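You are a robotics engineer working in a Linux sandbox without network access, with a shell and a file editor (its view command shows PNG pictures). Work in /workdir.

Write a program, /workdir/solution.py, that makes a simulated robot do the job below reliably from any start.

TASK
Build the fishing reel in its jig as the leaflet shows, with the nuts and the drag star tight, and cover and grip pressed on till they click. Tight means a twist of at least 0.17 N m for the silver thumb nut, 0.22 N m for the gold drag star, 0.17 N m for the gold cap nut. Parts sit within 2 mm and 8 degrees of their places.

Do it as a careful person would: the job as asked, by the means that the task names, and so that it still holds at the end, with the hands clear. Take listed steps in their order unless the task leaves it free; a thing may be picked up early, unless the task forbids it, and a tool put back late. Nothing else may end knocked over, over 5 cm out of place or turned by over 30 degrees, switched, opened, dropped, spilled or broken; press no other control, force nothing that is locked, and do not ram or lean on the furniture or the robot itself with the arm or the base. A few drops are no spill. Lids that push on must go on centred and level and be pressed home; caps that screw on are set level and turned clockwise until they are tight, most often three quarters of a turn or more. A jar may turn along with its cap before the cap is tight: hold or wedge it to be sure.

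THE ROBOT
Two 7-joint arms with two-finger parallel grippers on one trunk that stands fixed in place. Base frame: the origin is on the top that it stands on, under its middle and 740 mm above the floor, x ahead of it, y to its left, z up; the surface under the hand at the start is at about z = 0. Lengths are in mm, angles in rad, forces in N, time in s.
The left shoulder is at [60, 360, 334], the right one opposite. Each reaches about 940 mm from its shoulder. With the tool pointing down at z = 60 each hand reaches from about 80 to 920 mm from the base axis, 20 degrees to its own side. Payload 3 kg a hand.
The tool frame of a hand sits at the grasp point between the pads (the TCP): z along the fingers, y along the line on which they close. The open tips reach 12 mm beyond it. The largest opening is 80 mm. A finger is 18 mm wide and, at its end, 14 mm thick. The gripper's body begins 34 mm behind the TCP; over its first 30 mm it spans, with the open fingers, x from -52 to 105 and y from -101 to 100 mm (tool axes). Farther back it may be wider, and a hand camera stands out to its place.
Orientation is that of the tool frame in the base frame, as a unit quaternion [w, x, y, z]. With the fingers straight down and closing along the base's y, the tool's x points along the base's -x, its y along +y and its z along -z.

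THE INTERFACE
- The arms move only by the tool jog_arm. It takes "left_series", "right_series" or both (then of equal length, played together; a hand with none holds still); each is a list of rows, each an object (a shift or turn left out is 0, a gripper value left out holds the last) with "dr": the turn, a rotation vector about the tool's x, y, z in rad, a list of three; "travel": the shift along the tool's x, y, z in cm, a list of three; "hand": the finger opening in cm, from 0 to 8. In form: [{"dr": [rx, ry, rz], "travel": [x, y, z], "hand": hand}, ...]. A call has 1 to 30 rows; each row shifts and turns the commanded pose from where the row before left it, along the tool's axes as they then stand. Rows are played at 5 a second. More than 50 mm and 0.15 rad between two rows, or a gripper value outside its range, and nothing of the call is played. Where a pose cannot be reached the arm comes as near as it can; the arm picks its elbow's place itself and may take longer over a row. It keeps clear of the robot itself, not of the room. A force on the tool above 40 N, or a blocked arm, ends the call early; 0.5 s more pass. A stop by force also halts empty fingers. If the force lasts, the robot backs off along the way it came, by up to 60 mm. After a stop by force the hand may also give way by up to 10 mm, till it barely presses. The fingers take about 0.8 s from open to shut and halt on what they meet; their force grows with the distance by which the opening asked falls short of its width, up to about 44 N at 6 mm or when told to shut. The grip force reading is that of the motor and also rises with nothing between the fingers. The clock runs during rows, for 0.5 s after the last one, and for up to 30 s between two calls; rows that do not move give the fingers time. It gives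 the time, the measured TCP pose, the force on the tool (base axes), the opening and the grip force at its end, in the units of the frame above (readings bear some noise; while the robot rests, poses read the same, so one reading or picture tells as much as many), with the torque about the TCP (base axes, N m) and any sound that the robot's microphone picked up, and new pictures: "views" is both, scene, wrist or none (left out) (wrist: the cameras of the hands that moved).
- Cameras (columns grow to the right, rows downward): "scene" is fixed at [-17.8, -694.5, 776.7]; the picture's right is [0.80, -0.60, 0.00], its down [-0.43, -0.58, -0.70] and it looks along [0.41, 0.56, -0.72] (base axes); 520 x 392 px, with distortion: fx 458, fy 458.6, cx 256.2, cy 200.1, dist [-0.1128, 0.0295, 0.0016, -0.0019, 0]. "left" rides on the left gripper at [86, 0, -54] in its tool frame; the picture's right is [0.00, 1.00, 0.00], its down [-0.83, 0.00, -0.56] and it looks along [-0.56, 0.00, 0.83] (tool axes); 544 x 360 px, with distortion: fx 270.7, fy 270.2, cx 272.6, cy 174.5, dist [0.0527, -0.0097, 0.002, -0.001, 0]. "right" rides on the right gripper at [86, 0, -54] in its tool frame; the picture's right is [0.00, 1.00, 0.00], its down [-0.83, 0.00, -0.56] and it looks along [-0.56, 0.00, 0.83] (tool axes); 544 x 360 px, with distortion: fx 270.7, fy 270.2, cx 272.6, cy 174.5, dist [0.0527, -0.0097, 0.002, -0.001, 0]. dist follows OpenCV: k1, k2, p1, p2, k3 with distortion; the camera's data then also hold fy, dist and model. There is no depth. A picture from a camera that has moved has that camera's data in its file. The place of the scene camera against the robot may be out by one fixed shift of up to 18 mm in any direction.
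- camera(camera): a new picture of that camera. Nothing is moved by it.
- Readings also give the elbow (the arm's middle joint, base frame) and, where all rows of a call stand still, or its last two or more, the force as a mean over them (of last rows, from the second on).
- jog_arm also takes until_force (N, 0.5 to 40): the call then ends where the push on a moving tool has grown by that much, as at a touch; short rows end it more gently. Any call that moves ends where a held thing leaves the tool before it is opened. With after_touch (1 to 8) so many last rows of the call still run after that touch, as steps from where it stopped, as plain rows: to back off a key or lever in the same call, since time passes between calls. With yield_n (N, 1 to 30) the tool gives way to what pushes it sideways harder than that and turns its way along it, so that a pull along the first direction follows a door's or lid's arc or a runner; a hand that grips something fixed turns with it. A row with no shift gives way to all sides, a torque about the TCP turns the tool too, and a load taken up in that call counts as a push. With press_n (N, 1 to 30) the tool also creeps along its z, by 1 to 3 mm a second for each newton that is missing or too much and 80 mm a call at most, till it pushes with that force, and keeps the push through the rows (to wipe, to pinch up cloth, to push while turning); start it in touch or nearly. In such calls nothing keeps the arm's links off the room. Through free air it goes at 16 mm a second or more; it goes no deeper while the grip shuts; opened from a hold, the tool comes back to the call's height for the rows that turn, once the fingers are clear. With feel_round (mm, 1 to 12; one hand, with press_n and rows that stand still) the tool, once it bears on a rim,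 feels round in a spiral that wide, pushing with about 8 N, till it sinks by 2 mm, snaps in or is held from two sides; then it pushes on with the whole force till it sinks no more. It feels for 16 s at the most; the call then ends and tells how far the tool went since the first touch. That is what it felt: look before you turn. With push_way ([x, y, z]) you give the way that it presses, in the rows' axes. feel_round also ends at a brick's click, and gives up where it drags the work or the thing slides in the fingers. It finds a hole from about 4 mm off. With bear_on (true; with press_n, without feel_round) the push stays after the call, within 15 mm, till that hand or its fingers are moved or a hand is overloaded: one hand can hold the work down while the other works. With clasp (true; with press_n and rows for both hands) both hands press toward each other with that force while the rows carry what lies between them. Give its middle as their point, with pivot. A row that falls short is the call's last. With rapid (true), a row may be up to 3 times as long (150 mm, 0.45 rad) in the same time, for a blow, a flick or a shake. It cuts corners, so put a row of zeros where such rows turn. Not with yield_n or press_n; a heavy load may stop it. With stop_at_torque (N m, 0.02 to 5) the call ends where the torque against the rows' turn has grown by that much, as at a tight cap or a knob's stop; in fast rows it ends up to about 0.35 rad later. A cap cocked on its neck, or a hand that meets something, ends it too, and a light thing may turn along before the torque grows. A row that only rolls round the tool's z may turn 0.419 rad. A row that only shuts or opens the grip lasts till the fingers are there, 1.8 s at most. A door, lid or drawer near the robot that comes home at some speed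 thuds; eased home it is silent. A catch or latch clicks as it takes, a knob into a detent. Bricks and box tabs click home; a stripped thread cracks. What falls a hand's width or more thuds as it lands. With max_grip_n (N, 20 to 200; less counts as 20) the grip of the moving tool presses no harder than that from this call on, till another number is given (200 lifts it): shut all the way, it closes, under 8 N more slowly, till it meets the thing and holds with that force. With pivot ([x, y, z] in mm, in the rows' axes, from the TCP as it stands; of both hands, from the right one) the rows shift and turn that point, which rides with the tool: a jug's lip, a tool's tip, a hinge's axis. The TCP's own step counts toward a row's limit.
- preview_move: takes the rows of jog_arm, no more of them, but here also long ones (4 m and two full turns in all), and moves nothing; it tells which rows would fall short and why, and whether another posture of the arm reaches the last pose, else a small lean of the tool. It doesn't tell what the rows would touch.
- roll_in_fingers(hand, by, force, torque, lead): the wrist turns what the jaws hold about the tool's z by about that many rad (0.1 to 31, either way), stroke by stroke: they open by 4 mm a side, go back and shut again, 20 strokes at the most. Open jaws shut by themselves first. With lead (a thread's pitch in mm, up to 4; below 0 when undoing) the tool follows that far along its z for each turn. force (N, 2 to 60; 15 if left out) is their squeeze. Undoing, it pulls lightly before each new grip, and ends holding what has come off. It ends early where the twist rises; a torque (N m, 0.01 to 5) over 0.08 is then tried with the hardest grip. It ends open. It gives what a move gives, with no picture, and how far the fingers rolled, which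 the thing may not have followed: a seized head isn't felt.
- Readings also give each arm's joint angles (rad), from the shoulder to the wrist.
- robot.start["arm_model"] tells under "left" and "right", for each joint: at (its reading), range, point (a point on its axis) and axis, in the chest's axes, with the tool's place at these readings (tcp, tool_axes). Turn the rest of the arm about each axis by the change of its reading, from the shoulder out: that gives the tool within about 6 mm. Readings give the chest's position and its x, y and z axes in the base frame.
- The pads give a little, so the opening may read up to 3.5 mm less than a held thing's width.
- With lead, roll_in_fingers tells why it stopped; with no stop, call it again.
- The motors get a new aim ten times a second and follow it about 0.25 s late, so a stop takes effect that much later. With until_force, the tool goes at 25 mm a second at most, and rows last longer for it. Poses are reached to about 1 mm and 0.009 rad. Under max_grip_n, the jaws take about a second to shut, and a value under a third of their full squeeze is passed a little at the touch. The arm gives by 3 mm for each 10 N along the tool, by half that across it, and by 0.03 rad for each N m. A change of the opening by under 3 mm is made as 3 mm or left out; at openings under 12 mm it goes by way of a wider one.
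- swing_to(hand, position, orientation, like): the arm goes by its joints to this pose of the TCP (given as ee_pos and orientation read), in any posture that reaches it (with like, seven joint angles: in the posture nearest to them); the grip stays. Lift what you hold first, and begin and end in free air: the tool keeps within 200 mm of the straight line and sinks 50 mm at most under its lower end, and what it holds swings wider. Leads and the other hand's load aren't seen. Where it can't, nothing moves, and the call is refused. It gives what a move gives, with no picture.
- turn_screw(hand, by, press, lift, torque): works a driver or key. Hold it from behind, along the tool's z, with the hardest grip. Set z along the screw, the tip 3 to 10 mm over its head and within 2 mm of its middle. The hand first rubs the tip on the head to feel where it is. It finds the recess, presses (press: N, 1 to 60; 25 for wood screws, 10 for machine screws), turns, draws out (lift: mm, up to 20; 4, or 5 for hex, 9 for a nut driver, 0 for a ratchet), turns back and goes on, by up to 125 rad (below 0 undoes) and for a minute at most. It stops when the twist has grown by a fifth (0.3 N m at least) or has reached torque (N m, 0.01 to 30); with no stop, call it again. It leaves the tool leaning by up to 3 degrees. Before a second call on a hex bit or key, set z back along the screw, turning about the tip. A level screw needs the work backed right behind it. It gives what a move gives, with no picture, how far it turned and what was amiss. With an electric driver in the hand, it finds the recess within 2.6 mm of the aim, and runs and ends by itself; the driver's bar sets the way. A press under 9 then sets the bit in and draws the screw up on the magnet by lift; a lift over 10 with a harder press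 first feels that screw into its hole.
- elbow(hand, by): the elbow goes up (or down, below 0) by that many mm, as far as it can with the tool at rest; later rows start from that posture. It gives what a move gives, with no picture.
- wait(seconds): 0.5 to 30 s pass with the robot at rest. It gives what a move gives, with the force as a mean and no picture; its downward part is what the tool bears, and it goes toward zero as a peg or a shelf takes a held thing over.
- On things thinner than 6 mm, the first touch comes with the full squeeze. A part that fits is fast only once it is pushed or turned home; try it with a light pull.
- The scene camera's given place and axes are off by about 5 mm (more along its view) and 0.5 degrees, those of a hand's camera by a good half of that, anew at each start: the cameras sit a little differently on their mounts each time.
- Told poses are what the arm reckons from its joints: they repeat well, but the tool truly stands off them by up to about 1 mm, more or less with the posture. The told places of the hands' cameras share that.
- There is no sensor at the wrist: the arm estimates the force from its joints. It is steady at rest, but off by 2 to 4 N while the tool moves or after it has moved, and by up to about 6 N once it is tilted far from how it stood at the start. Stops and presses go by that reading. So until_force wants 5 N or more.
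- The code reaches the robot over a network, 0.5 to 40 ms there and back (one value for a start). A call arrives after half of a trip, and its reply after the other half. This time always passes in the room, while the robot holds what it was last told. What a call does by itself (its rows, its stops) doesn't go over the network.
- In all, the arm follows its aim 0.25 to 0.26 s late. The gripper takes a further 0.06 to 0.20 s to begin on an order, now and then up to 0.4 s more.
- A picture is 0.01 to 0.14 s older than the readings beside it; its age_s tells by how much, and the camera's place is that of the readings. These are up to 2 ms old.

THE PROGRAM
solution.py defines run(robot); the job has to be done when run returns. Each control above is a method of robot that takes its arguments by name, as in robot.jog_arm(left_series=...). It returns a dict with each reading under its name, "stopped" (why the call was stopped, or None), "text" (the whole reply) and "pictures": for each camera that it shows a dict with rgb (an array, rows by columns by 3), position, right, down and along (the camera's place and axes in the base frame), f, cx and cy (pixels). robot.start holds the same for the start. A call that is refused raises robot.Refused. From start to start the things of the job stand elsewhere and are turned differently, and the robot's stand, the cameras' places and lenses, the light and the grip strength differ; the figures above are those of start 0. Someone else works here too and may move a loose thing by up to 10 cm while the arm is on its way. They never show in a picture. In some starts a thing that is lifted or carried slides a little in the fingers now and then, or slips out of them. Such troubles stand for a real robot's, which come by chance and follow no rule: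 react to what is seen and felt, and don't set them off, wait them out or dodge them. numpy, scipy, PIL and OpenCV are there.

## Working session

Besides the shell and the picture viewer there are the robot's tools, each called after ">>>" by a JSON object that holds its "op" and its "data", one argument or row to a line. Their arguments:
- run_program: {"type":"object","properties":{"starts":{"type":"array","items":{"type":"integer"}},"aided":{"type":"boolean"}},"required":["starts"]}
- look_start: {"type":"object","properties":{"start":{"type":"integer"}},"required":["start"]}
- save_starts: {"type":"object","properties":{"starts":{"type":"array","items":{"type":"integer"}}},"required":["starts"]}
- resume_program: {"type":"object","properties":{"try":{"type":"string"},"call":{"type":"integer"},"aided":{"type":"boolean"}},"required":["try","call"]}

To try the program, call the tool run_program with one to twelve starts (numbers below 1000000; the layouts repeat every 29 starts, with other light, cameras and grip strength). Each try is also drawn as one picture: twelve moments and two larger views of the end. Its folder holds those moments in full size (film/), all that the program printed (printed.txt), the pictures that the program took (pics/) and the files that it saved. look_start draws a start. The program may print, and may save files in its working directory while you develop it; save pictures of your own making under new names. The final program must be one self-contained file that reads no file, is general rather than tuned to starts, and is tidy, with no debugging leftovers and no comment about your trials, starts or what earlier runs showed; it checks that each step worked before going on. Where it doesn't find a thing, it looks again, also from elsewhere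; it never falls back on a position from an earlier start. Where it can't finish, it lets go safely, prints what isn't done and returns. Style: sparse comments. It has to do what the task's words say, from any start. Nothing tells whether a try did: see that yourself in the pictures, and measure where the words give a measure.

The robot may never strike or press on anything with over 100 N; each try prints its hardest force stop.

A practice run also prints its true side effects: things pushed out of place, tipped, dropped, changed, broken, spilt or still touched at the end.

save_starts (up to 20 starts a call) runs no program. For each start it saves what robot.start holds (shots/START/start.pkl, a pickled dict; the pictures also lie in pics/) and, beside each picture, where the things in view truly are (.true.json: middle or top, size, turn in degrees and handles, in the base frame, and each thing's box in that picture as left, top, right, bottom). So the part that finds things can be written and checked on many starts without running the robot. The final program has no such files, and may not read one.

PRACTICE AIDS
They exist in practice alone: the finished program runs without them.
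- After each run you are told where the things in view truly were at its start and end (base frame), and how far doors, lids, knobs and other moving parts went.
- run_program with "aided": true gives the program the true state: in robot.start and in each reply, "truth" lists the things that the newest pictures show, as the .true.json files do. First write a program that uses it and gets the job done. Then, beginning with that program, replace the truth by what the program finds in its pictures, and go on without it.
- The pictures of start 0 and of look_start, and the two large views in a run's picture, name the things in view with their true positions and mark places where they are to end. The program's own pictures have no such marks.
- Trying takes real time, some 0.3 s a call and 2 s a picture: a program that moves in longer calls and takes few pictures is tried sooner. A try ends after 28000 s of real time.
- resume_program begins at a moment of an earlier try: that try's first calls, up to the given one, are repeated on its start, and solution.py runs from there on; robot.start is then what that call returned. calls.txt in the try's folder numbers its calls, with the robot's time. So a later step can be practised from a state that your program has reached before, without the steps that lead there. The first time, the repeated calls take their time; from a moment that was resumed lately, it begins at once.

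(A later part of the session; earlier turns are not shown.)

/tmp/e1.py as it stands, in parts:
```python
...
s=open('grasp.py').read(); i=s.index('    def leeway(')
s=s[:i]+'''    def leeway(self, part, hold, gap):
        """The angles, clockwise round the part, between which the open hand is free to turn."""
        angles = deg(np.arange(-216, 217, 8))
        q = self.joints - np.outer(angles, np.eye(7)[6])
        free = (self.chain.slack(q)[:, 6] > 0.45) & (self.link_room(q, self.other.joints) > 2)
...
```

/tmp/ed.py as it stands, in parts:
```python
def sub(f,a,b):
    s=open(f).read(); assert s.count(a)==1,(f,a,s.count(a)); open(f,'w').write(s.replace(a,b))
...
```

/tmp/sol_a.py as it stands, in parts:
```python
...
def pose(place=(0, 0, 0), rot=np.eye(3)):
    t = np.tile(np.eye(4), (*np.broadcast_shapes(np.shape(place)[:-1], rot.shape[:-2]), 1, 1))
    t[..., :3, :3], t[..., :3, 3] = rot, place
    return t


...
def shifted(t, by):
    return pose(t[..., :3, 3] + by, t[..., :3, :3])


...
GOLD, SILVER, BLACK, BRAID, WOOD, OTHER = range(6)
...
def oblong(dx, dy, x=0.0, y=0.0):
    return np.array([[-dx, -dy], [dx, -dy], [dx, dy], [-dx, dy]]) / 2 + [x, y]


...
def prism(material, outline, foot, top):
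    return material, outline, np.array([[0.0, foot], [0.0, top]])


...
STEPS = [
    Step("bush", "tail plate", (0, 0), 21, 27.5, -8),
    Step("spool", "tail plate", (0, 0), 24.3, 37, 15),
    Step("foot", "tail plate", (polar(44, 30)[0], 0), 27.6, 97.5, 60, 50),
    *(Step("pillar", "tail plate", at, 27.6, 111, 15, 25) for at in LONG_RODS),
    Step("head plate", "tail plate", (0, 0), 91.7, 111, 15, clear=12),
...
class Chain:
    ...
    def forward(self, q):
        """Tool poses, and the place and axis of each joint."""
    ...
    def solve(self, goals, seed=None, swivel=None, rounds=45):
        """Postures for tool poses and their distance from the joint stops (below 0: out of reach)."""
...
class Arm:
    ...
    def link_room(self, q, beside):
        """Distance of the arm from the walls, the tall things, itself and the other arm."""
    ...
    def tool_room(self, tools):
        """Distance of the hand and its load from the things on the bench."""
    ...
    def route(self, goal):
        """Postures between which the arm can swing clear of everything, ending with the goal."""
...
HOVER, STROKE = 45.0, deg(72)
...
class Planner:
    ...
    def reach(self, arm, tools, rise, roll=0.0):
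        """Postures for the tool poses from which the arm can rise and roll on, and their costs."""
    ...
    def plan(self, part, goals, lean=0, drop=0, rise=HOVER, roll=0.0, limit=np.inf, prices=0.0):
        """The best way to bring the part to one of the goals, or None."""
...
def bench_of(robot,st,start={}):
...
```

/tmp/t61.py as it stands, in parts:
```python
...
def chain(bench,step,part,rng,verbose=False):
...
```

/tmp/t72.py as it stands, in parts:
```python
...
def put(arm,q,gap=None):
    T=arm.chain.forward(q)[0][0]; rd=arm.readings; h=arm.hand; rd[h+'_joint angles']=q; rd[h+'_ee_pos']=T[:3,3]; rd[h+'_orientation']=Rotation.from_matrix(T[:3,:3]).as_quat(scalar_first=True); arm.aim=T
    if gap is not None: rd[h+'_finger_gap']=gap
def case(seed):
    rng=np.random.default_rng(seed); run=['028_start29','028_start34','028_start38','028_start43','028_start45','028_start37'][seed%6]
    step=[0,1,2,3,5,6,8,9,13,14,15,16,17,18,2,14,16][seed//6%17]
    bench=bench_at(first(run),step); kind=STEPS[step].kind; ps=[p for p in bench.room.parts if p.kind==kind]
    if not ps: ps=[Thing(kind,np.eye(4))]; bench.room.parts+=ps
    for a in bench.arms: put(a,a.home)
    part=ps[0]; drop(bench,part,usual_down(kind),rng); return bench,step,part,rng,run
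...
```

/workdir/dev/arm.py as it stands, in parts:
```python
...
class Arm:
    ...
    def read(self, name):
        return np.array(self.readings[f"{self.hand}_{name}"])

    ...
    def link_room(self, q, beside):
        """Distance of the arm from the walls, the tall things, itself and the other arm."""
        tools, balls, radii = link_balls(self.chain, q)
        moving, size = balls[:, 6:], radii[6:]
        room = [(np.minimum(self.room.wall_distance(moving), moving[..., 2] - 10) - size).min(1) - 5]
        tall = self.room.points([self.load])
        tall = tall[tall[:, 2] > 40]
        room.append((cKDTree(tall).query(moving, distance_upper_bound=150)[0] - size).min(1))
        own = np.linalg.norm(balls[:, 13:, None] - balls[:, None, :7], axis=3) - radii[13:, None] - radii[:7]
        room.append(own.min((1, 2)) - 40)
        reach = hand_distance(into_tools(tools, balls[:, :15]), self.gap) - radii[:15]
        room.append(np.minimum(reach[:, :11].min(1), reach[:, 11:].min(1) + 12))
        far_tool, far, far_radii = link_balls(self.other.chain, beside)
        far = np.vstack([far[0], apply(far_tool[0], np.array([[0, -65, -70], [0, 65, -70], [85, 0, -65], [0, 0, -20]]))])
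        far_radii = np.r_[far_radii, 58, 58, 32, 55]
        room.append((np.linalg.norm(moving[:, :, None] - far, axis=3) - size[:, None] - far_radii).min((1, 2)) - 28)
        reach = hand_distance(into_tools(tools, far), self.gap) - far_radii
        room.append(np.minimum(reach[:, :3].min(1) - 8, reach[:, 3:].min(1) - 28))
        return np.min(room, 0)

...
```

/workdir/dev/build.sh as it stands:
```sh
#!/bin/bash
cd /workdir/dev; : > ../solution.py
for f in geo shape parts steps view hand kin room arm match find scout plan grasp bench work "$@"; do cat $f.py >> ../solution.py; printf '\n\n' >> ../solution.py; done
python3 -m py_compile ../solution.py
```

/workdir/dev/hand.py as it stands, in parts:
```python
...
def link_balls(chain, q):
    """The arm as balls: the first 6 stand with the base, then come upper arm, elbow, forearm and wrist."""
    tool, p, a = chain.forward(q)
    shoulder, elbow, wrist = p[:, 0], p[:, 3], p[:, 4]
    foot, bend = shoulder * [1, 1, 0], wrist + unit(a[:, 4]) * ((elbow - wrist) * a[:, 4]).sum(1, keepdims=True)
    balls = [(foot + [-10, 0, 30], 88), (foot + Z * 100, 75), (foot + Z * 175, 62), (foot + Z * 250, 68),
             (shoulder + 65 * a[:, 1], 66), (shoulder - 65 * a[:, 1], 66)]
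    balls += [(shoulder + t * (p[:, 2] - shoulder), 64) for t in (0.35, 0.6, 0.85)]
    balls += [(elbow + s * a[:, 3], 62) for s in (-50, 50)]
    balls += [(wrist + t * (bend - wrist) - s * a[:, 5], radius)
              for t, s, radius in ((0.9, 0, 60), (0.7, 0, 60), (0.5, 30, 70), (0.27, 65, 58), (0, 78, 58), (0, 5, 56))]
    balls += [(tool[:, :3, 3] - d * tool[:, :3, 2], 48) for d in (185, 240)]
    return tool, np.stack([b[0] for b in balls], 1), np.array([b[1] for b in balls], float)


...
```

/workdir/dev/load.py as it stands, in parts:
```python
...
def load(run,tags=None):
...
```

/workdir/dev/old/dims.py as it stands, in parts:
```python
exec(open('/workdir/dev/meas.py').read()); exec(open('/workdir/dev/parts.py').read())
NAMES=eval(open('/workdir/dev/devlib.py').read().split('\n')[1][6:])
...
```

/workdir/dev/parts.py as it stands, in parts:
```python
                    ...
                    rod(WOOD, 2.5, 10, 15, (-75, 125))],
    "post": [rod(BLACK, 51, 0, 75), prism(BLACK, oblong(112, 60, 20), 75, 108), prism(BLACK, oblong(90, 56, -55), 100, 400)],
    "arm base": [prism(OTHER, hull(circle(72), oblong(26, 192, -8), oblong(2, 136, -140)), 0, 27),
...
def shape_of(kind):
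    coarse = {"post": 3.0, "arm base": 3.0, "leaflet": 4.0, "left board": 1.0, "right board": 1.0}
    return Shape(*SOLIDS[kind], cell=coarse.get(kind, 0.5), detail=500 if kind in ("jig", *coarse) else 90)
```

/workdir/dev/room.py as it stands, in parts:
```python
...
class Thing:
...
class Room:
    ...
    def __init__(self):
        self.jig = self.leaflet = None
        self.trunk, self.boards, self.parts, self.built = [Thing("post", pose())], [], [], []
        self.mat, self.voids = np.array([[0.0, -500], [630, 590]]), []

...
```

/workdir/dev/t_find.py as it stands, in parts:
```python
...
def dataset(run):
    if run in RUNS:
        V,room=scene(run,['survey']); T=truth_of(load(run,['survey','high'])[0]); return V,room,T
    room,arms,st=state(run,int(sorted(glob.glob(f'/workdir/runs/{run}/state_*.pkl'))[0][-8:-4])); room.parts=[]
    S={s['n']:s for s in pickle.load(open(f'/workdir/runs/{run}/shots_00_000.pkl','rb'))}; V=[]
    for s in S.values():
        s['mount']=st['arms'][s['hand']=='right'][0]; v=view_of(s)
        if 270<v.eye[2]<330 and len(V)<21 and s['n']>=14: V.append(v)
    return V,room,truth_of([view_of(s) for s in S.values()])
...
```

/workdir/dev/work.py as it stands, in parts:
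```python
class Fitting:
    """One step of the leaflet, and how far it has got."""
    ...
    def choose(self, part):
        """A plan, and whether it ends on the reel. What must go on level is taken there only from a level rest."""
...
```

View /tmp/m.png

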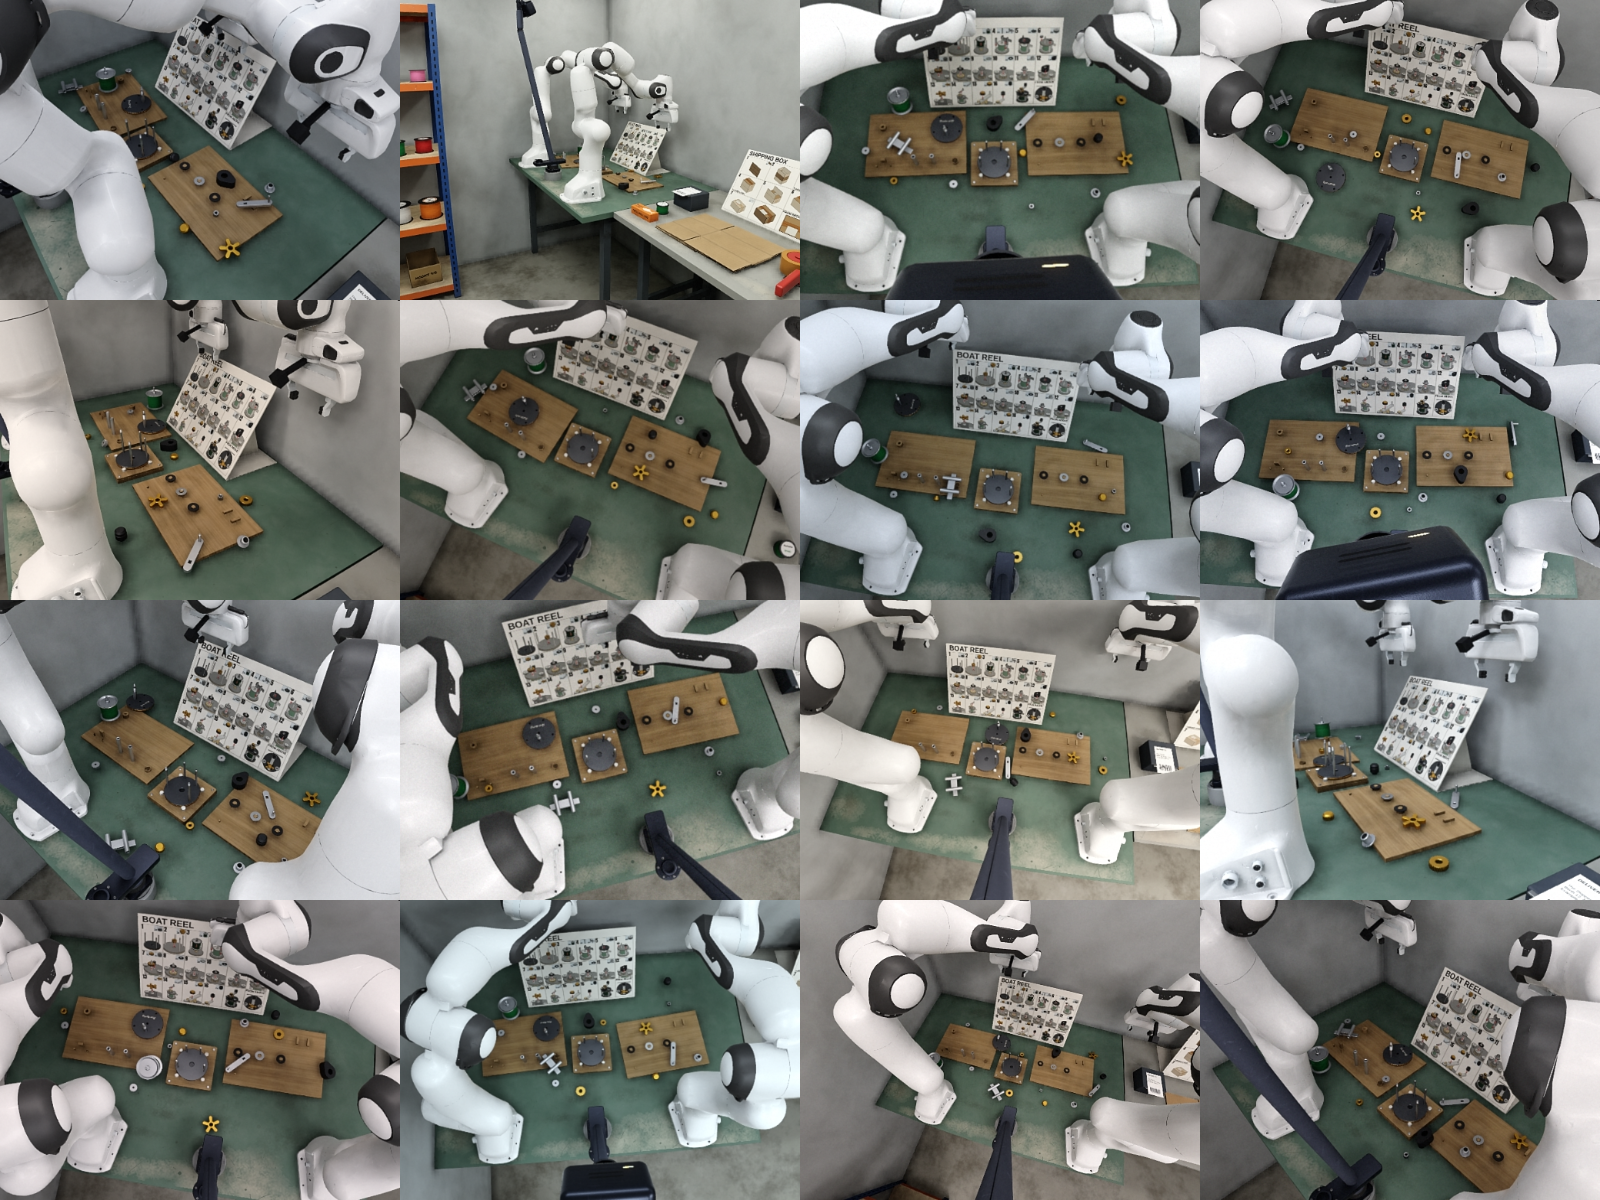

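```bash
cd /workdir/dev; sed -n 48,68p parts.py | cut -c1-200; cat > /tmp/e3.py <<'E'
exec(open('/tmp/ed.py').read())
sub('hand.py','- s * a[:, 5], radius)','- s * np.sign(shoulder[:, 1:2]) * a[:, 5], radius)')
sub('parts.py','prism(BLACK, oblong(90, 56, -55), 100, 400)],','prism(BLACK, oblong(90, 64, -55), 100, 250)],\n    "pole": [prism(BLACK, oblong(170, 110, -115), 250, 950)],')
sub('parts.py','"post": 3.0,','"post": 3.0, "pole": 9.0,')
sub('room.py','[Thing("post", pose())]','[Thing("post", pose()), Thing("pole", pose())]')
sub('arm.py','room.append(np.minimum(reach[:, :11].min(1), reach[:, 11:].min(1) + 12))','room.append((reach - np.repeat([15, 25, 0], [1, 2, 8])).min(1))')
sub('arm.py','balls[:, :15]), self.gap) - radii[:15]','balls[:, :11]), self.gap) - radii[:11]')
sub('arm.py','room.append(np.minimum(reach[:, :3].min(1) - 8, reach[:, 3:].min(1) - 28))','room.append(np.minimum(reach[:, 0] - 20, reach[:, 1:].min(1) - 28))')
sub('arm.py','far_radii).min((1, 2)) - 28)','far_radii).min((1, 2)) - 18)')
sub('arm.py','room.append(own.min((1, 2)) - 40)','room.append(own.min((1, 2)) - 30)')
E
python3 /tmp/e3.py; ./build.sh devlib devrun; cd ..; grep -B22 -A12 "^207 " runs/028_start38/trace.txt | cut -c1-250 | sed 's/{.head.*//; s/.position.: //; s/swing_to was refused.*//'; python3 /tmp/t74.py | cut -c1-170 | grep -A5 "GOOD link\|GOOD hand-post"; wc -l /tmp/t72.out; awk '/FAIL|NOWAY/' /tmp/t72.out
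```

```text
                   *(rod(WOOD, 2.4, 10, 22, at) for at in ((-72, -60.5), (-72, -5.5), (-78, 78), (-78, 122)))],
    "right board": [prism(WOOD, oblong(220, 320), 0, 10), *(prism(WOOD, oblong(26, 8, 68, y), 10, 18) for y in (-100, -64)),
                    *(lathe(WOOD, (10, 10), (10, 18), (4.5, 18), (4.5, 22), at=(-5, y)) for y in (125, 55, -15)),
                    rod(WOOD, 2.5, 10, 15, (-75, 125))],
    "post": [rod(BLACK, 51, 0, 75), prism(BLACK, oblong(112, 60, 20), 75, 108), prism(BLACK, oblong(90, 56, -55), 100, 400)],
    "arm base": [prism(OTHER, hull(circle(72), oblong(26, 192, -8), oblong(2, 136, -140)), 0, 27),
                 prism(OTHER, hull(circle(66), oblong(40, 160, -30), oblong(2, 130, -140)), 27, 80)],
    "leaflet": [prism(OTHER, np.array([[0.0, 0], [193, 0], [134, 265]]), -210, 210)],
}

SEATS = {"pillar": (0, [(-72, -60.5, 10), (-72, -5.5, 10)]), "steel washer": (1, [(-5, 55, 18)]),
         "black washer": (1, [(-5, 125, 18), (-5, -15, 18)])}
LARGE = ["spool", "head plate", "foot", "crank", "cover", "star"]
SMALL = ["bush", "gear", "cap", "pillar", "pillar", "nut", "nut", "pinion", "steel washer", "sleeve",
         "black washer", "black washer", "grip"]


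@cache
def shape_of(kind):
    coarse = {"post": 3.0, "arm base": 3.0, "leaflet": 4.0, "left board": 1.0, "right board": 1.0}
    return Shape(*SOLIDS[kind], cell=coarse.get(kind, 0.5), detail=500 if kind in ("jig", *coarse) else 90)
182 323.6 left swing_to {'(313.67 494.53 165.91)', 'like': '(-1.32 -0.70 1.16 2.91 0.49 0.88 1.90)'} -> (313.80 494.40 166.10) q (-1.31 -0.69 1.15 2.91 0.48 0.88 1.91) F (-0.10 -0.10 1.90) gap 71.0 
184 325.9 left swing_to {'(279.81 514.08 281.29)', 'like': '(-1.08 -1.01 0.43 2.96 0.50 1.17 1.58)'} -> (279.50 513.60 280.90) q (-1.07 -1.01 0.43 2.96 0.49 1.17 1.59) F (-0.10 -0.70 0.00) gap 71.0 
186 328.1 left swing_to {'(355.88 401.48 483.23)', 'like': '(-0.54 -0.85 0.21 2.40 0.24 1.59 0.80)'} -> (355.90 401.40 483.00) q (-0.52 -0.85 0.20 2.40 0.23 1.59 0.81) F (1.80 0.00 -0.30) gap 71.0 
187 329.9 left swing_to {'(320.00 360.00 660.00)', 'like': '(0.00 -0.70 0.00 1.83 -0.00 2.01 0.00)'} -> (319.70 359.70 660.00) q (0.00 -0.70 0.00 1.83 -0.00 2.01 -0.00) F (1.10 -1.10 1.40) gap 71.0 
188 332.6 right swing_to {'(520.25 3.66 522.65)', 'like': '(0.61 0.03 -0.00 1.58 0.17 1.44 -0.54)'} -> (520.10 2.90 522.70) q (0.55 0.03 0.06 1.58 0.17 1.44 -0.54) F (-1.60 -0.60 1.30) gap 13.4 
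189 334.5 right swing_to {'(294.29 386.74 212.93)', 'like': '(1.22 0.75 0.00 1.32 0.34 0.87 -1.07)'} -> (293.60 386.00 213.30) q (1.19 0.75 0.04 1.33 0.31 0.86 -1.05) F (-1.00 0.40 0.20) gap 13.4 
191 353.8 left jog_arm {'left_series': 1, 'max_grip_n': '20'} -> (319.70 359.70 660.00) q (0.00 -0.70 0.00 1.83 -0.00 2.01 0.00) F (0.10 -1.70 2.20) gap 71.0 
192 355.7 right swing_to {'(520.00 3.38 521.83)', 'like': '(0.59 0.02 0.02 1.58 0.15 1.43 -0.53)'} -> (520.40 2.30 522.50) q (0.61 0.02 0.01 1.58 0.16 1.44 -0.53) F (-1.80 1.70 2.00) gap 13.4 
193 358.4 right swing_to {'(320.00 -360.00 660.00)', 'like': '(-0.00 -0.70 0.00 1.83 0.00 2.01 -0.00)'} -> (320.50 -359.60 659.40) q (0.00 -0.70 -0.00 1.83 0.00 2.01 0.00) F (-0.70 -0.10 1.00) gap 13.4 
  refused left swing_to (451.50 404.87 700.52) like (-0.59 -0.81 0.57 2.15 -0.86 1.19 0.40) from (0.00 -0.70 0.00 1.83 -0.00 2.01 0.00) 
194 361.6 left jog_arm {'left_series': 13} -> (451.80 405.10 699.90) q (-0.32 -0.70 0.44 2.13 -1.03 1.35 0.50) F (-3.50 -3.10 -1.80) gap 71.0 
195 363.6 left swing_to {'(587.81 378.94 439.22)', 'like': '(-1.18 -0.91 1.14 2.46 -1.71 0.38 0.81)'} -> (587.70 379.20 438.70) q (-1.15 -0.86 1.13 2.47 -1.73 0.44 0.80) F (-4.60 -5.80 0.00) gap 71.0 
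196 366.3 left swing_to {'(236.23 508.56 124.44)', 'like': '(-1.77 -1.02 1.71 2.78 -2.56 -0.44 1.21)'} -> (237.10 508.10 124.20) q (-1.77 -1.03 1.70 2.79 -2.53 -0.45 1.18) F (-1.70 -1.40 2.00) gap 71.0 
197 368.0 left swing_to {'(236.23 508.56 74.44)', 'like': '(-1.89 -1.05 1.89 2.76 -2.38 -0.35 1.14)'} -> (236.00 508.60 74.20) q (-1.89 -1.07 1.88 2.77 -2.33 -0.36 1.09) F (-0.50 -2.40 1.70) gap 71.0 
199 369.5 left swing_to {'(186.23 583.56 64.44)', 'like': '(-2.29 -0.81 1.90 2.86 -2.43 0.04 0.86)'} -> (185.50 583.40 64.40) q (-2.29 -0.78 1.87 2.88 -2.36 0.07 0.76) F (-1.10 -3.50 1.60) gap 71.0 
201 371.6 left jog_arm {'left_series': 2, 'until_force': '12'} -> (186.70 583.60 32.00) q (-2.47 -0.77 2.07 2.83 -2.32 0.17 0.77) F (-0.80 -2.70 1.80) gap 71.0 
202 372.9 left jog_arm {'left_series': 4, 'until_force': '8'} -> (186.00 583.50 20.00) q (-2.53 -0.78 2.15 2.82 -2.31 0.21 0.79) F (-1.40 -1.30 1.80) gap 71.0 
203 374.4 left jog_arm {'left_series': 1, 'max_grip_n': '20'} -> (185.90 583.40 20.00) q (-2.53 -0.78 2.15 2.82 -2.31 0.21 0.79) F (-1.30 -1.40 1.90) gap 56.8 
205 375.9 left jog_arm {'left_series': 4} -> (185.80 584.00 65.50) q (-2.29 -0.76 1.85 2.88 -2.33 0.08 0.71) F (-1.00 -2.90 0.40) gap 56.8 
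  refused left swing_to (359.14 575.22 141.90) like (-1.77 -0.52 1.38 2.85 -1.45 0.27 0.59) from (-2.29 -0.76 1.85 2.88 -2.33 0.08 0.71) 
206 378.9 left jog_arm {'left_series': 10} -> (359.20 575.10 142.60) q (-1.95 -1.21 1.54 2.68 -1.85 -0.41 1.25) F (-1.90 -3.20 -1.50) gap 56.8 
  refused left swing_to (394.66 536.42 162.18) like (-1.25 -0.28 0.91 2.83 -0.58 0.46 0.46) from (-1.95 -1.21 1.54 2.68 -1.85 -0.41 1.25) 
207 381.2 left jog_arm {'left_series': 12} -> (443.20 555.00 222.00) q (-1.97 -1.11 1.39 2.43 -2.09 -0.57 2.08) F (-0.40 -2.80 0.50) gap 56.8 
208 382.7 left wait {'seconds': '1.00'} -> (443.20 554.70 221.80) q (-1.96 -1.12 1.39 2.44 -2.09 -0.57 2.08) F (-0.50 -2.80 0.50) gap 56.8 
  refused left swing_to (573.14 488.75 446.01) like (-1.31 -0.76 0.93 2.47 -1.40 0.09 1.38) from (-1.96 -1.12 1.39 2.44 -2.09 -0.57 2.08) 
209 385.9 left jog_arm {'left_series': 12} -> (572.50 488.20 445.70) q (-1.74 -1.22 1.04 2.29 -1.77 -0.45 2.05) F (-3.00 -4.70 -1.20) gap 56.8 
  refused left swing_to (514.17 513.85 362.36) like (-0.66 -0.40 0.47 2.51 -0.70 0.76 0.69) from (-1.74 -1.22 1.04 2.29 -1.77 -0.45 2.05) 
210 389.3 left jog_arm {'left_series': 14} -> (513.70 513.10 362.30) q (-0.75 -0.42 0.55 2.52 -0.65 0.73 0.65) F (-0.80 -1.90 0.10) gap 56.8 
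211 391.2 left swing_to {'(341.38 364.80 184.88)', 'like': '(-0.01 -0.04 0.00 2.54 -0.01 1.42 -0.00)'} -> (341.40 364.70 184.80) q (-0.05 -0.04 0.04 2.54 -0.00 1.42 -0.01) F (0.20 -0.40 0.80) gap 56.8 
212 392.5 left swing_to {'(341.38 364.80 54.88)', 'like': '(-0.01 0.32 0.00 2.54 -0.01 1.07 -0.00)'} -> (340.90 364.50 55.00) q (-0.05 0.32 0.04 2.54 -0.02 1.07 0.00) F (0.10 -0.90 0.90) gap 56.8 
214 393.9 left jog_arm {'left_series': 2, 'until_force': '12'} -> (341.20 365.00 40.40) q (-0.01 0.36 -0.01 2.52 -0.01 1.04 -0.01) F (-1.00 0.90 1.50) gap 56.8 
215 396.0 left jog_arm {'left_series': 6, 'until_force': '6'} -> (341.60 365.00 29.90) q (-0.01 0.40 -0.01 2.52 -0.01 1.01 -0.00) F (0.50 -0.10 2.00) gap 56.8 
216 397.4 left jog_arm {'left_series': 1, 'max_grip_n': '20'} -> (341.70 365.00 29.90) q (-0.01 0.40 -0.01 2.52 -0.01 1.01 -0.00) F (0.30 -0.10 1.80) gap 63.8 
217 398.9 left jog_arm {'left_series': 3, 'until_force': '15'} -> (340.50 364.80 54.50) q (-0.01 0.32 -0.01 2.54 -0.01 1.07 -0.00) F (1.30 -0.70 -0.20) gap 63.8 
218 400.4 right wait {'seconds': '1.00'} -> (320.40 -359.60 659.50) q (0.00 -0.70 -0.00 1.83 0.00 2.01 0.00) F (-0.20 -2.10 0.70) gap 13.4 
GOOD link-post
start38 851 right link-post -16.0 15 [-10.  27. 250.]
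start34 635 right link-post -12.0 15 [-10.  32. 219.]
start34 652 right link-post -11.0 15 [-10.  32. 219.]
start37 1602 left link-post -5.0 15 [-10. -27. 250.]
start9 823 right link-post -2.0 15 [-10.  27. 250.]
GOOD hand-post
start29 971 left hand-post 5.0 [ 76. -30.  87.]
start37 924 left hand-post 9.0 [ 76. -17.  75.]
start37 911 right hand-post 12.0 [76.  0. 75.]
start38 817 left hand-post 13.0 [ 76. -30. 104.]
start0 1074 left hand-post 14.0 [-10. -32. 237.]
GOOD link-other
start29 675 right link-other -5.0 [15  5]
start38 1491 left link-other 4.0 [15  4]
start45 150 right link-other 4.0 [15  5]
start0 585 right link-other 5.0 [15  5]
start29 196 right link-other 8.0 [15  5]
--
GOOD link-own
start38 199 left link-own 18.0 [14  5]
start9 203 left link-own 20.0 [14  5]
start0 190 left link-own 30.0 [18  5]
start29 238 left link-own 31.0 [18  5]
start38 317 right link-own 32.0 [14  4]
197 /tmp/t72.out
6 start29 spool (579,340) y4 direct c0.2 left NOWAY cpu1
27 start43 head plate (554,402) y130 direct c0.0 left NOWAY cpu1
28 start45 head plate (90,582) y-32 direct c4.0 left NOWAY cpu7
42 start29 gear (101,494) y-80 FAIL cpu15
44 start38 gear (550,274) y17 direct c3.1 left NOWAY cpu12
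56 start38 cover (59,550) y-69 FAIL cpu9
93 start43 cover (579,620) y13 FAIL cpu54
95 start37 cover (94,500) y12 FAIL cpu9
99 start43 crank (553,-164) y-115 direct c3.2 right NOWAY cpu13
131 start37 head plate (94,556) y60 direct c7.7 left NOWAY cpu3
163 start34 star (184,3) y-40 FAIL cpu62
166 start45 star (131,-69) y174 direct c1.2 right NOWAY cpu2
176 start38 cap (130,499) y4 rest c9.0 left NOWAY cpu5
190 start45 foot (95,611) y-147 rest c10.8 left NOWAY cpu50
```

```bash
cd /workdir/dev; pkill -f t72.py; cat > /tmp/t78.py <<'E'
import os
exec(open('/tmp/t72.py').read())
def real(run,step,kind):
    st=[s for s in (pickle.load(open(f,'rb')) for f in sorted(glob.glob(f'/workdir/runs/{run}/state_*'))) if s['step']==step][0]
    bench=bench_of(object(),st)
    for a in bench.arms: put(a,a.home)
    return bench,step,[p for p in bench.room.parts if p.kind==kind][0],None,run
if os.environ.get('CASES'):
  keep={}
  for c in eval(os.environ['CASES']):
    bench,step,part,rng,run=case(c) if isinstance(c,int) else real(*c)
    f=Fitting(STEPS[step],bench); t0=time.process_time()
    try: plan,direct=f.choose(part)
    except Trouble: print(c,part.kind,part.middle,'FAIL',time.process_time()-t0); continue
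    arm=plan.arm; put(arm,arm.home,plan.gap); q=arm.chain.solve(shifted(plan.pick,Z*HOVER),plan.pick_joints,rounds=20)[0]
    print(c,part.kind,part.middle,direct,round(plan.cost,1),arm.hand,q[0],'tool',arm.tool_room(arm.chain.forward(q)[0]),'link',arm.link_room(q,arm.other.joints),'leaflet',bench.room.leaflet.pose[:2,3],'wall',bench.room.mat[1],end=' '); t0=time.process_time()
    try: print(len(arm.route(q[0])),end=' ')
    except Trouble: print('NOWAY',end=' ')
    print(round(time.process_time()-t0,1),flush=True)
E
CASES="[6,27,44,99,166,28,131,('028_start45',2,'foot'),('028_start43',14,'cover'),('028_start43',9,'gear'),('028_start38',2,'foot'),('028_start37',18,'grip'),('028_start38',18,'grip')]" python3 /tmp/t78.py
```

```text
6 spool [578.94 339.63  45.75] True 0.2 left [-1.01  0.4   0.93  2.45 -0.65  0.28 -3.15] tool [20.] link [11.32] leaflet [500.53  53.65] wall [696.4  593.54] NOWAY 0.3
27 head plate [553.5  401.72  37.5 ] True 0.0 left [-0.06  0.36 -0.03  2.27  0.4   0.67  0.8 ] tool [8.66] link [51.73] leaflet [493.29 115.85] wall [699.65 700.46] NOWAY 0.5
44 gear [550.33 274.15   5.  ] True 3.1 left [-0.02  0.54 -0.02  2.1   0.83  1.08  0.5 ] tool [4.01] link [24.69] leaflet [497.41  32.71] wall [695.89 646.96] NOWAY 0.6
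99 crank [ 553.09 -163.82   14.75] True 3.2 right [ 0.39  0.46  0.    2.25 -0.    0.43 -0.74] tool [5.05] link [27.49] leaflet [493.29 115.85] wall [699.65 700.46] NOWAY 0.3
166 star [130.75 -68.73   5.85] True 2.5 left [ 0.46  0.45  0.79  2.52 -0.84  0.43 -1.87] tool [20.] link [56.96] leaflet [498.24 103.02] wall [699.27 700.62] 2 0.1
28 head plate [ 89.54 581.71  37.5 ] True 4.4 left [-0.09 -0.48 -2.26  2.84 -2.46 -0.21 -2.58] tool [9.66] link [7.94] leaflet [498.24 103.02] wall [699.27 700.62] NOWAY 0.2
131 head plate [ 93.96 555.73  37.5 ] FAIL 4.909335598999995
('028_start45', 2, 'foot') foot [109.84 549.21  12.93] False 11.5 left [-0.87  0.07  0.1   2.93 -0.89  0.93 -0.62] tool [20.] link [20.23] leaflet [498.24 103.02] wall [699.27 700.62] 2 0.1
('028_start43', 14, 'cover') cover [427.47 135.91  12.52] FAIL 85.99740484899999
('028_start43', 9, 'gear') gear [  53.76 -234.83    5.06] FAIL 27.359925920999984
('028_start38', 2, 'foot') foot [190.43 565.43  13.06] False 9.8 left [-2.27 -0.2   1.33  2.99 -2.11  0.26 -0.13] tool [4.62] link [-45.83] leaflet [497.41  32.71] wall [695.89 646.96] 2 0.3
('028_start37', 18, 'grip') grip [ 107.41 -225.2    16.23] True 2.9 left [ 0.87  0.66  0.58  2.31  0.15 -0.17 -0.83] tool [18.94] link [12.81] leaflet [506.24  37.02] wall [698.79 647.76] 2 0.1
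('028_start38', 18, 'grip') grip [ 202.37 -323.62   16.24] True 3.1 left [ 0.79  0.95  0.59  1.57  0.08  0.76 -1.72] tool [20.] link [16.81] leaflet [497.41  32.71] wall [695.89 646.96] 2 0.1
```

```bash
cd /workdir/dev; grep -n '"cover"\|"star"\|"foot"\|"crank"\|"head plate"\|^SHAFT\|^TUBES\|^PIN\|PIN,' parts.py | cut -c1-260; grep -n -A3 '"cover":\|"foot":' parts.py | cut -c1-200; cat scout.py; cat find.py | sed -n '/^def vanished/,/^def /p;/^def quality/,/^def /p'; grep -n "^def " find.py match.py
```

```text
6:SHAFT, PIN, TUBES = (-25.0, 0.0), (62.0, 0.0), [(0.0, 22.0), (0.0, -22.0)]
24:    "foot": [*(rod(SILVER, 6.5, 0, 64, at) for at in TUBES), prism(SILVER, oblong(5, 44, 3), 20, 44),
27:    "head plate": [*HEAD_PLATE, *(rod(None, 2.9, 0, 10, at) for at in LONG_RODS + SHORT_RODS + [(0, 0)])],
37:    "cover": [prism(BLACK, hull(circle(21.4), circle(11.2, 25)), 0, 25), prism(None, hull(circle(19), circle(9, 25)), 0, 22),
39:    "star": [rod(GOLD, 10.4, 0, 11.7), *(prism(GOLD, arm, 2, 10.7) for arm in STAR_ARMS), rod(None, 5.8, 0, 12)],
40:    "crank": [prism(SILVER, hull(circle(9, -15), circle(9, *PIN)), 0, 8), prism(None, oblong(8.3, 6.3), 0, 8),
61:LARGE = ["spool", "head plate", "foot", "crank", "cover", "star"]
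24:    "foot": [*(rod(SILVER, 6.5, 0, 64, at) for at in TUBES), prism(SILVER, oblong(5, 44, 3), 20, 44),
25-             prism(SILVER, oblong(12, 20, 11), 24, 40), prism(SILVER, oblong(3.5, 91.5, 17.7), 23, 41),
26-             *(bore(64, at) for at in TUBES)],
27-    "head plate": [*HEAD_PLATE, *(rod(None, 2.9, 0, 10, at) for at in LONG_RODS + SHORT_RODS + [(0, 0)])],
--
37:    "cover": [prism(BLACK, hull(circle(21.4), circle(11.2, 25)), 0, 25), prism(None, hull(circle(19), circle(9, 25)), 0, 22),
38-              rod(None, 9.4, 0, 25)],
39-    "star": [rod(GOLD, 10.4, 0, 11.7), *(prism(GOLD, arm, 2, 10.7) for arm in STAR_ARMS), rod(None, 5.8, 0, 12)],
40-    "crank": [prism(SILVER, hull(circle(9, -15), circle(9, *PIN)), 0, 8), prism(None, oblong(8.3, 6.3), 0, 8),
class Scout:
    """Chooses where the hand cameras look from."""

    def __init__(self, arms, room):
        self.arms, self.room = arms, room

    def sees(self, arm, q, tools, points, screens):
        """For each tool pose, which points its camera has in free view."""
        eyes = from_tools(tools, CAMERA[None])
        p = into_tools(tools, points) - CAMERA
        depth = p @ CAMERA_AXIS
        down = p @ np.cross(CAMERA_AXIS, Y)
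        seen = (np.abs(p[..., 1]) < 0.9 * depth) & (down > -0.58 * depth) & (down < 0.24 * depth)
        _, own, radii = link_balls(arm.chain, q)
        far = link_balls(arm.other.chain, arm.other.home)[1][0]
        ways = unit(points - eyes)
        for ball, radius in [*zip(own[:, :11].swapaxes(0, 1), radii), *zip(far[:6], radii)]:
            to_ball = ball.reshape(-1, 1, 3) - eyes
            along = np.clip((to_ball * ways).sum(2), 0, np.linalg.norm(points - eyes, axis=2))
            seen &= np.linalg.norm(to_ball - along[..., None] * ways, axis=2) > radius
        for thing in screens:
            back = inv(thing.pose)
            for row, eye in zip(seen, eyes):
                row[row] = ~thing.shape.hides(apply(back, points[row]), apply(back, eye[0]))
        return seen

    def stances(self, arm, tools, swivels):
        """Those of the tool poses that the arm can take, with postures and costs."""
        q, cost = arm.postures(tools, swivels)
        ok = np.isfinite(cost)
        if ok.any():
            ok[ok] = arm.free_room(q[ok], arm.other.home) > 12
        return tools[ok], q[ok], cost[ok], ok

    def bench_cells(self):
        cells = np.array(list(product(range(35, 630, 30), range(-570, 700, 30), [10.0])))
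        keep = (self.room.wall_distance(cells) > 10) & (np.linalg.norm(cells[:, :2], axis=1) > 65)
        for arm in self.arms:
            keep &= np.linalg.norm((cells - arm.chain.point[0])[:, :2], axis=1) > 105
        beside = apply(inv(self.room.leaflet.pose), cells)
        return cells[keep & self.room.on_bench(cells) & ((beside[:, 0] < -5) | (np.abs(beside[:, 2]) > 215))]

    def survey(self, times=2, offset=0.0):
        """Pictures that show each spot of the bench so many times."""
        cells, options, seen = self.bench_cells(), [], []
        for arm in self.arms:
            targets = product(np.arange(120, 560, 85) + offset, arm.side * (np.arange(-40, 560, 85) + offset), [0])
            tools = np.vstack([view_poses(t, [310], [3, 22], range(0, 360, 45)) for t in np.array(list(targets))])
            tools, q, cost, _ = self.stances(arm, tools, (0.0,))
            ways = from_tools(tools, CAMERA[None]) - cells
            clear = self.sees(arm, q, tools, cells, [self.room.leaflet, *self.room.trunk])
            seen.append(clear & (np.linalg.norm(ways, axis=2) < 430))
            options += zip([arm] * len(q), tools, q, cost)
        seen, costs = np.vstack(seen), np.array([o[3] for o in options])
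        eyes = np.array([apply(o[1], CAMERA) for o in options])
        wanted, chosen = np.full(len(cells), times), []
        while True:
            gain = seen @ np.maximum(wanted, 0) ** 0.5 / (1 + costs / 3)
            best = gain.argmax()
            if gain[best] < 1.5:
                break
            chosen.append(options[best])
            wanted -= seen[best]
            seen[np.linalg.norm(eyes - eyes[best], axis=1) < 70] &= ~seen[best]
        views = []
        while chosen:
            arm, tool, q, _ = chosen.pop(int(np.argmin([np.linalg.norm(o[2] - o[0].joints) + 9 * o[0].side for o in chosen])))
            views += self.look_from(arm, tool, q)
        return views

    def look_from(self, arm, tool, q):
        try:
            arm.other.park()
            arm.travel(q, tool)
        except Trouble:
            return []
        return [arm.look()]

    def look_at(self, target, distance=150, earlier=(), slope=15, arms=None, without=()):
        """A close picture of the target, from another side than the earlier ones."""
        target, options = np.array(target, float), []
        distances, slopes = distance + np.array([0, 40, 90, 170]), np.clip(slope + np.array([0, -14, 14]), 0, 55)
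        tools = view_poses(target, distances, slopes, range(0, 360, 30))
        price = np.array([0.7 * i + 0.3 * (j > 0) for i, j, _ in product(range(4), range(3), range(12))])
        ways = unit(from_tools(tools, CAMERA[None])[:, 0] - target)
        for view in earlier:
            price += 6 * np.maximum(0, deg(45) - np.arccos(np.clip(ways @ unit(view.eye - target), -1, 1)))
        rim = target + np.vstack([12 * np.eye(3), -12 * np.eye(3)[:2]])
        screens = [t for t in self.room.things(without) if np.linalg.norm(t.middle - target) < 120 + t.shape.radius]
        for arm in arms or self.arms:
            free, q, cost, ok = self.stances(arm, tools, (0.0, 0.7, -0.7))
            if len(q):
                hidden = 1 - self.sees(arm, q, free, rim, screens).mean(1)
                cost += price[ok] + 6 * hidden + 0.15 * np.linalg.norm(q - arm.joints, axis=1)
                options += [(c + 0.4 * (not arm.other.parked), arm, t, p) for c, t, p in zip(cost, free, q)]
        for _, arm, tool, q in sorted(options, key=lambda o: o[0])[:4]:
            for view in self.look_from(arm, tool, q):
                return [view]
        return []
def quality(thing, views):
    """How well the pictures bear the thing out, and in how many of them it shows."""
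    evidence, most, shown = tally(thing.shape, thing.pose[None], views)[:, 0]
    return evidence / max(most, 1), shown


def convincing(part, views):
def vanished(part, views):
    """Whether the pictures fail to bear the part out and show the bare bench in its place."""
    cells = [(view, view.cells(view.project(apply(part.pose, part.shape.skin)))) for view in views]
    other = np.hstack([view.evidence[at][view.free[at] > 0, 2 * OTHER + 1] for view, at in cells] + [0])
    return quality(part, views)[0] < 0.1 and other.mean() < (60 if part.shape.radius > 15 else 0)


def sharpness(shape, place, views):
find.py:4:def total(shape, places, views):
find.py:8:def find_fixture(kind, xs, ys, yaws, views, stance=np.eye(4)):
find.py:15:def find_mat(views, centre):
find.py:25:def quality(thing, views):
find.py:31:def convincing(part, views):
find.py:37:def vanished(part, views):
find.py:44:def sharpness(shape, place, views):
find.py:50:def likeness(kind, place, views):
find.py:54:def turned_to_holes(place, views, centre, angles):
find.py:65:def calibrate(jig, views):
find.py:83:def guesses(shape, usual, views, room, count):
find.py:109:def merit(kind, places, views, room):
find.py:121:def settle(part, views, room, slack=0.4):
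find.py:139:def seated(kind, views, room, near):
find.py:152:def candidates(kind, views, room, number, near):
find.py:176:def find_parts(kinds, views, room, near=None):
match.py:4:def match(shape, places, view):
match.py:23:def tally(shape, places, views):
match.py:32:def gain(shape, places, views):
match.py:37:def jolted(places, centre, spread, count):
match.py:47:def climb(score, places, centre, spread, rounds=9, keep=8):
match.py:57:def edge_terms(shape, place, view, reach):
match.py:74:def refine(shape, place, views, spread, reaches=(4, 3, 2, 1.5, 1.5), slack=0.3, mount_spread=None, axes=None):
```

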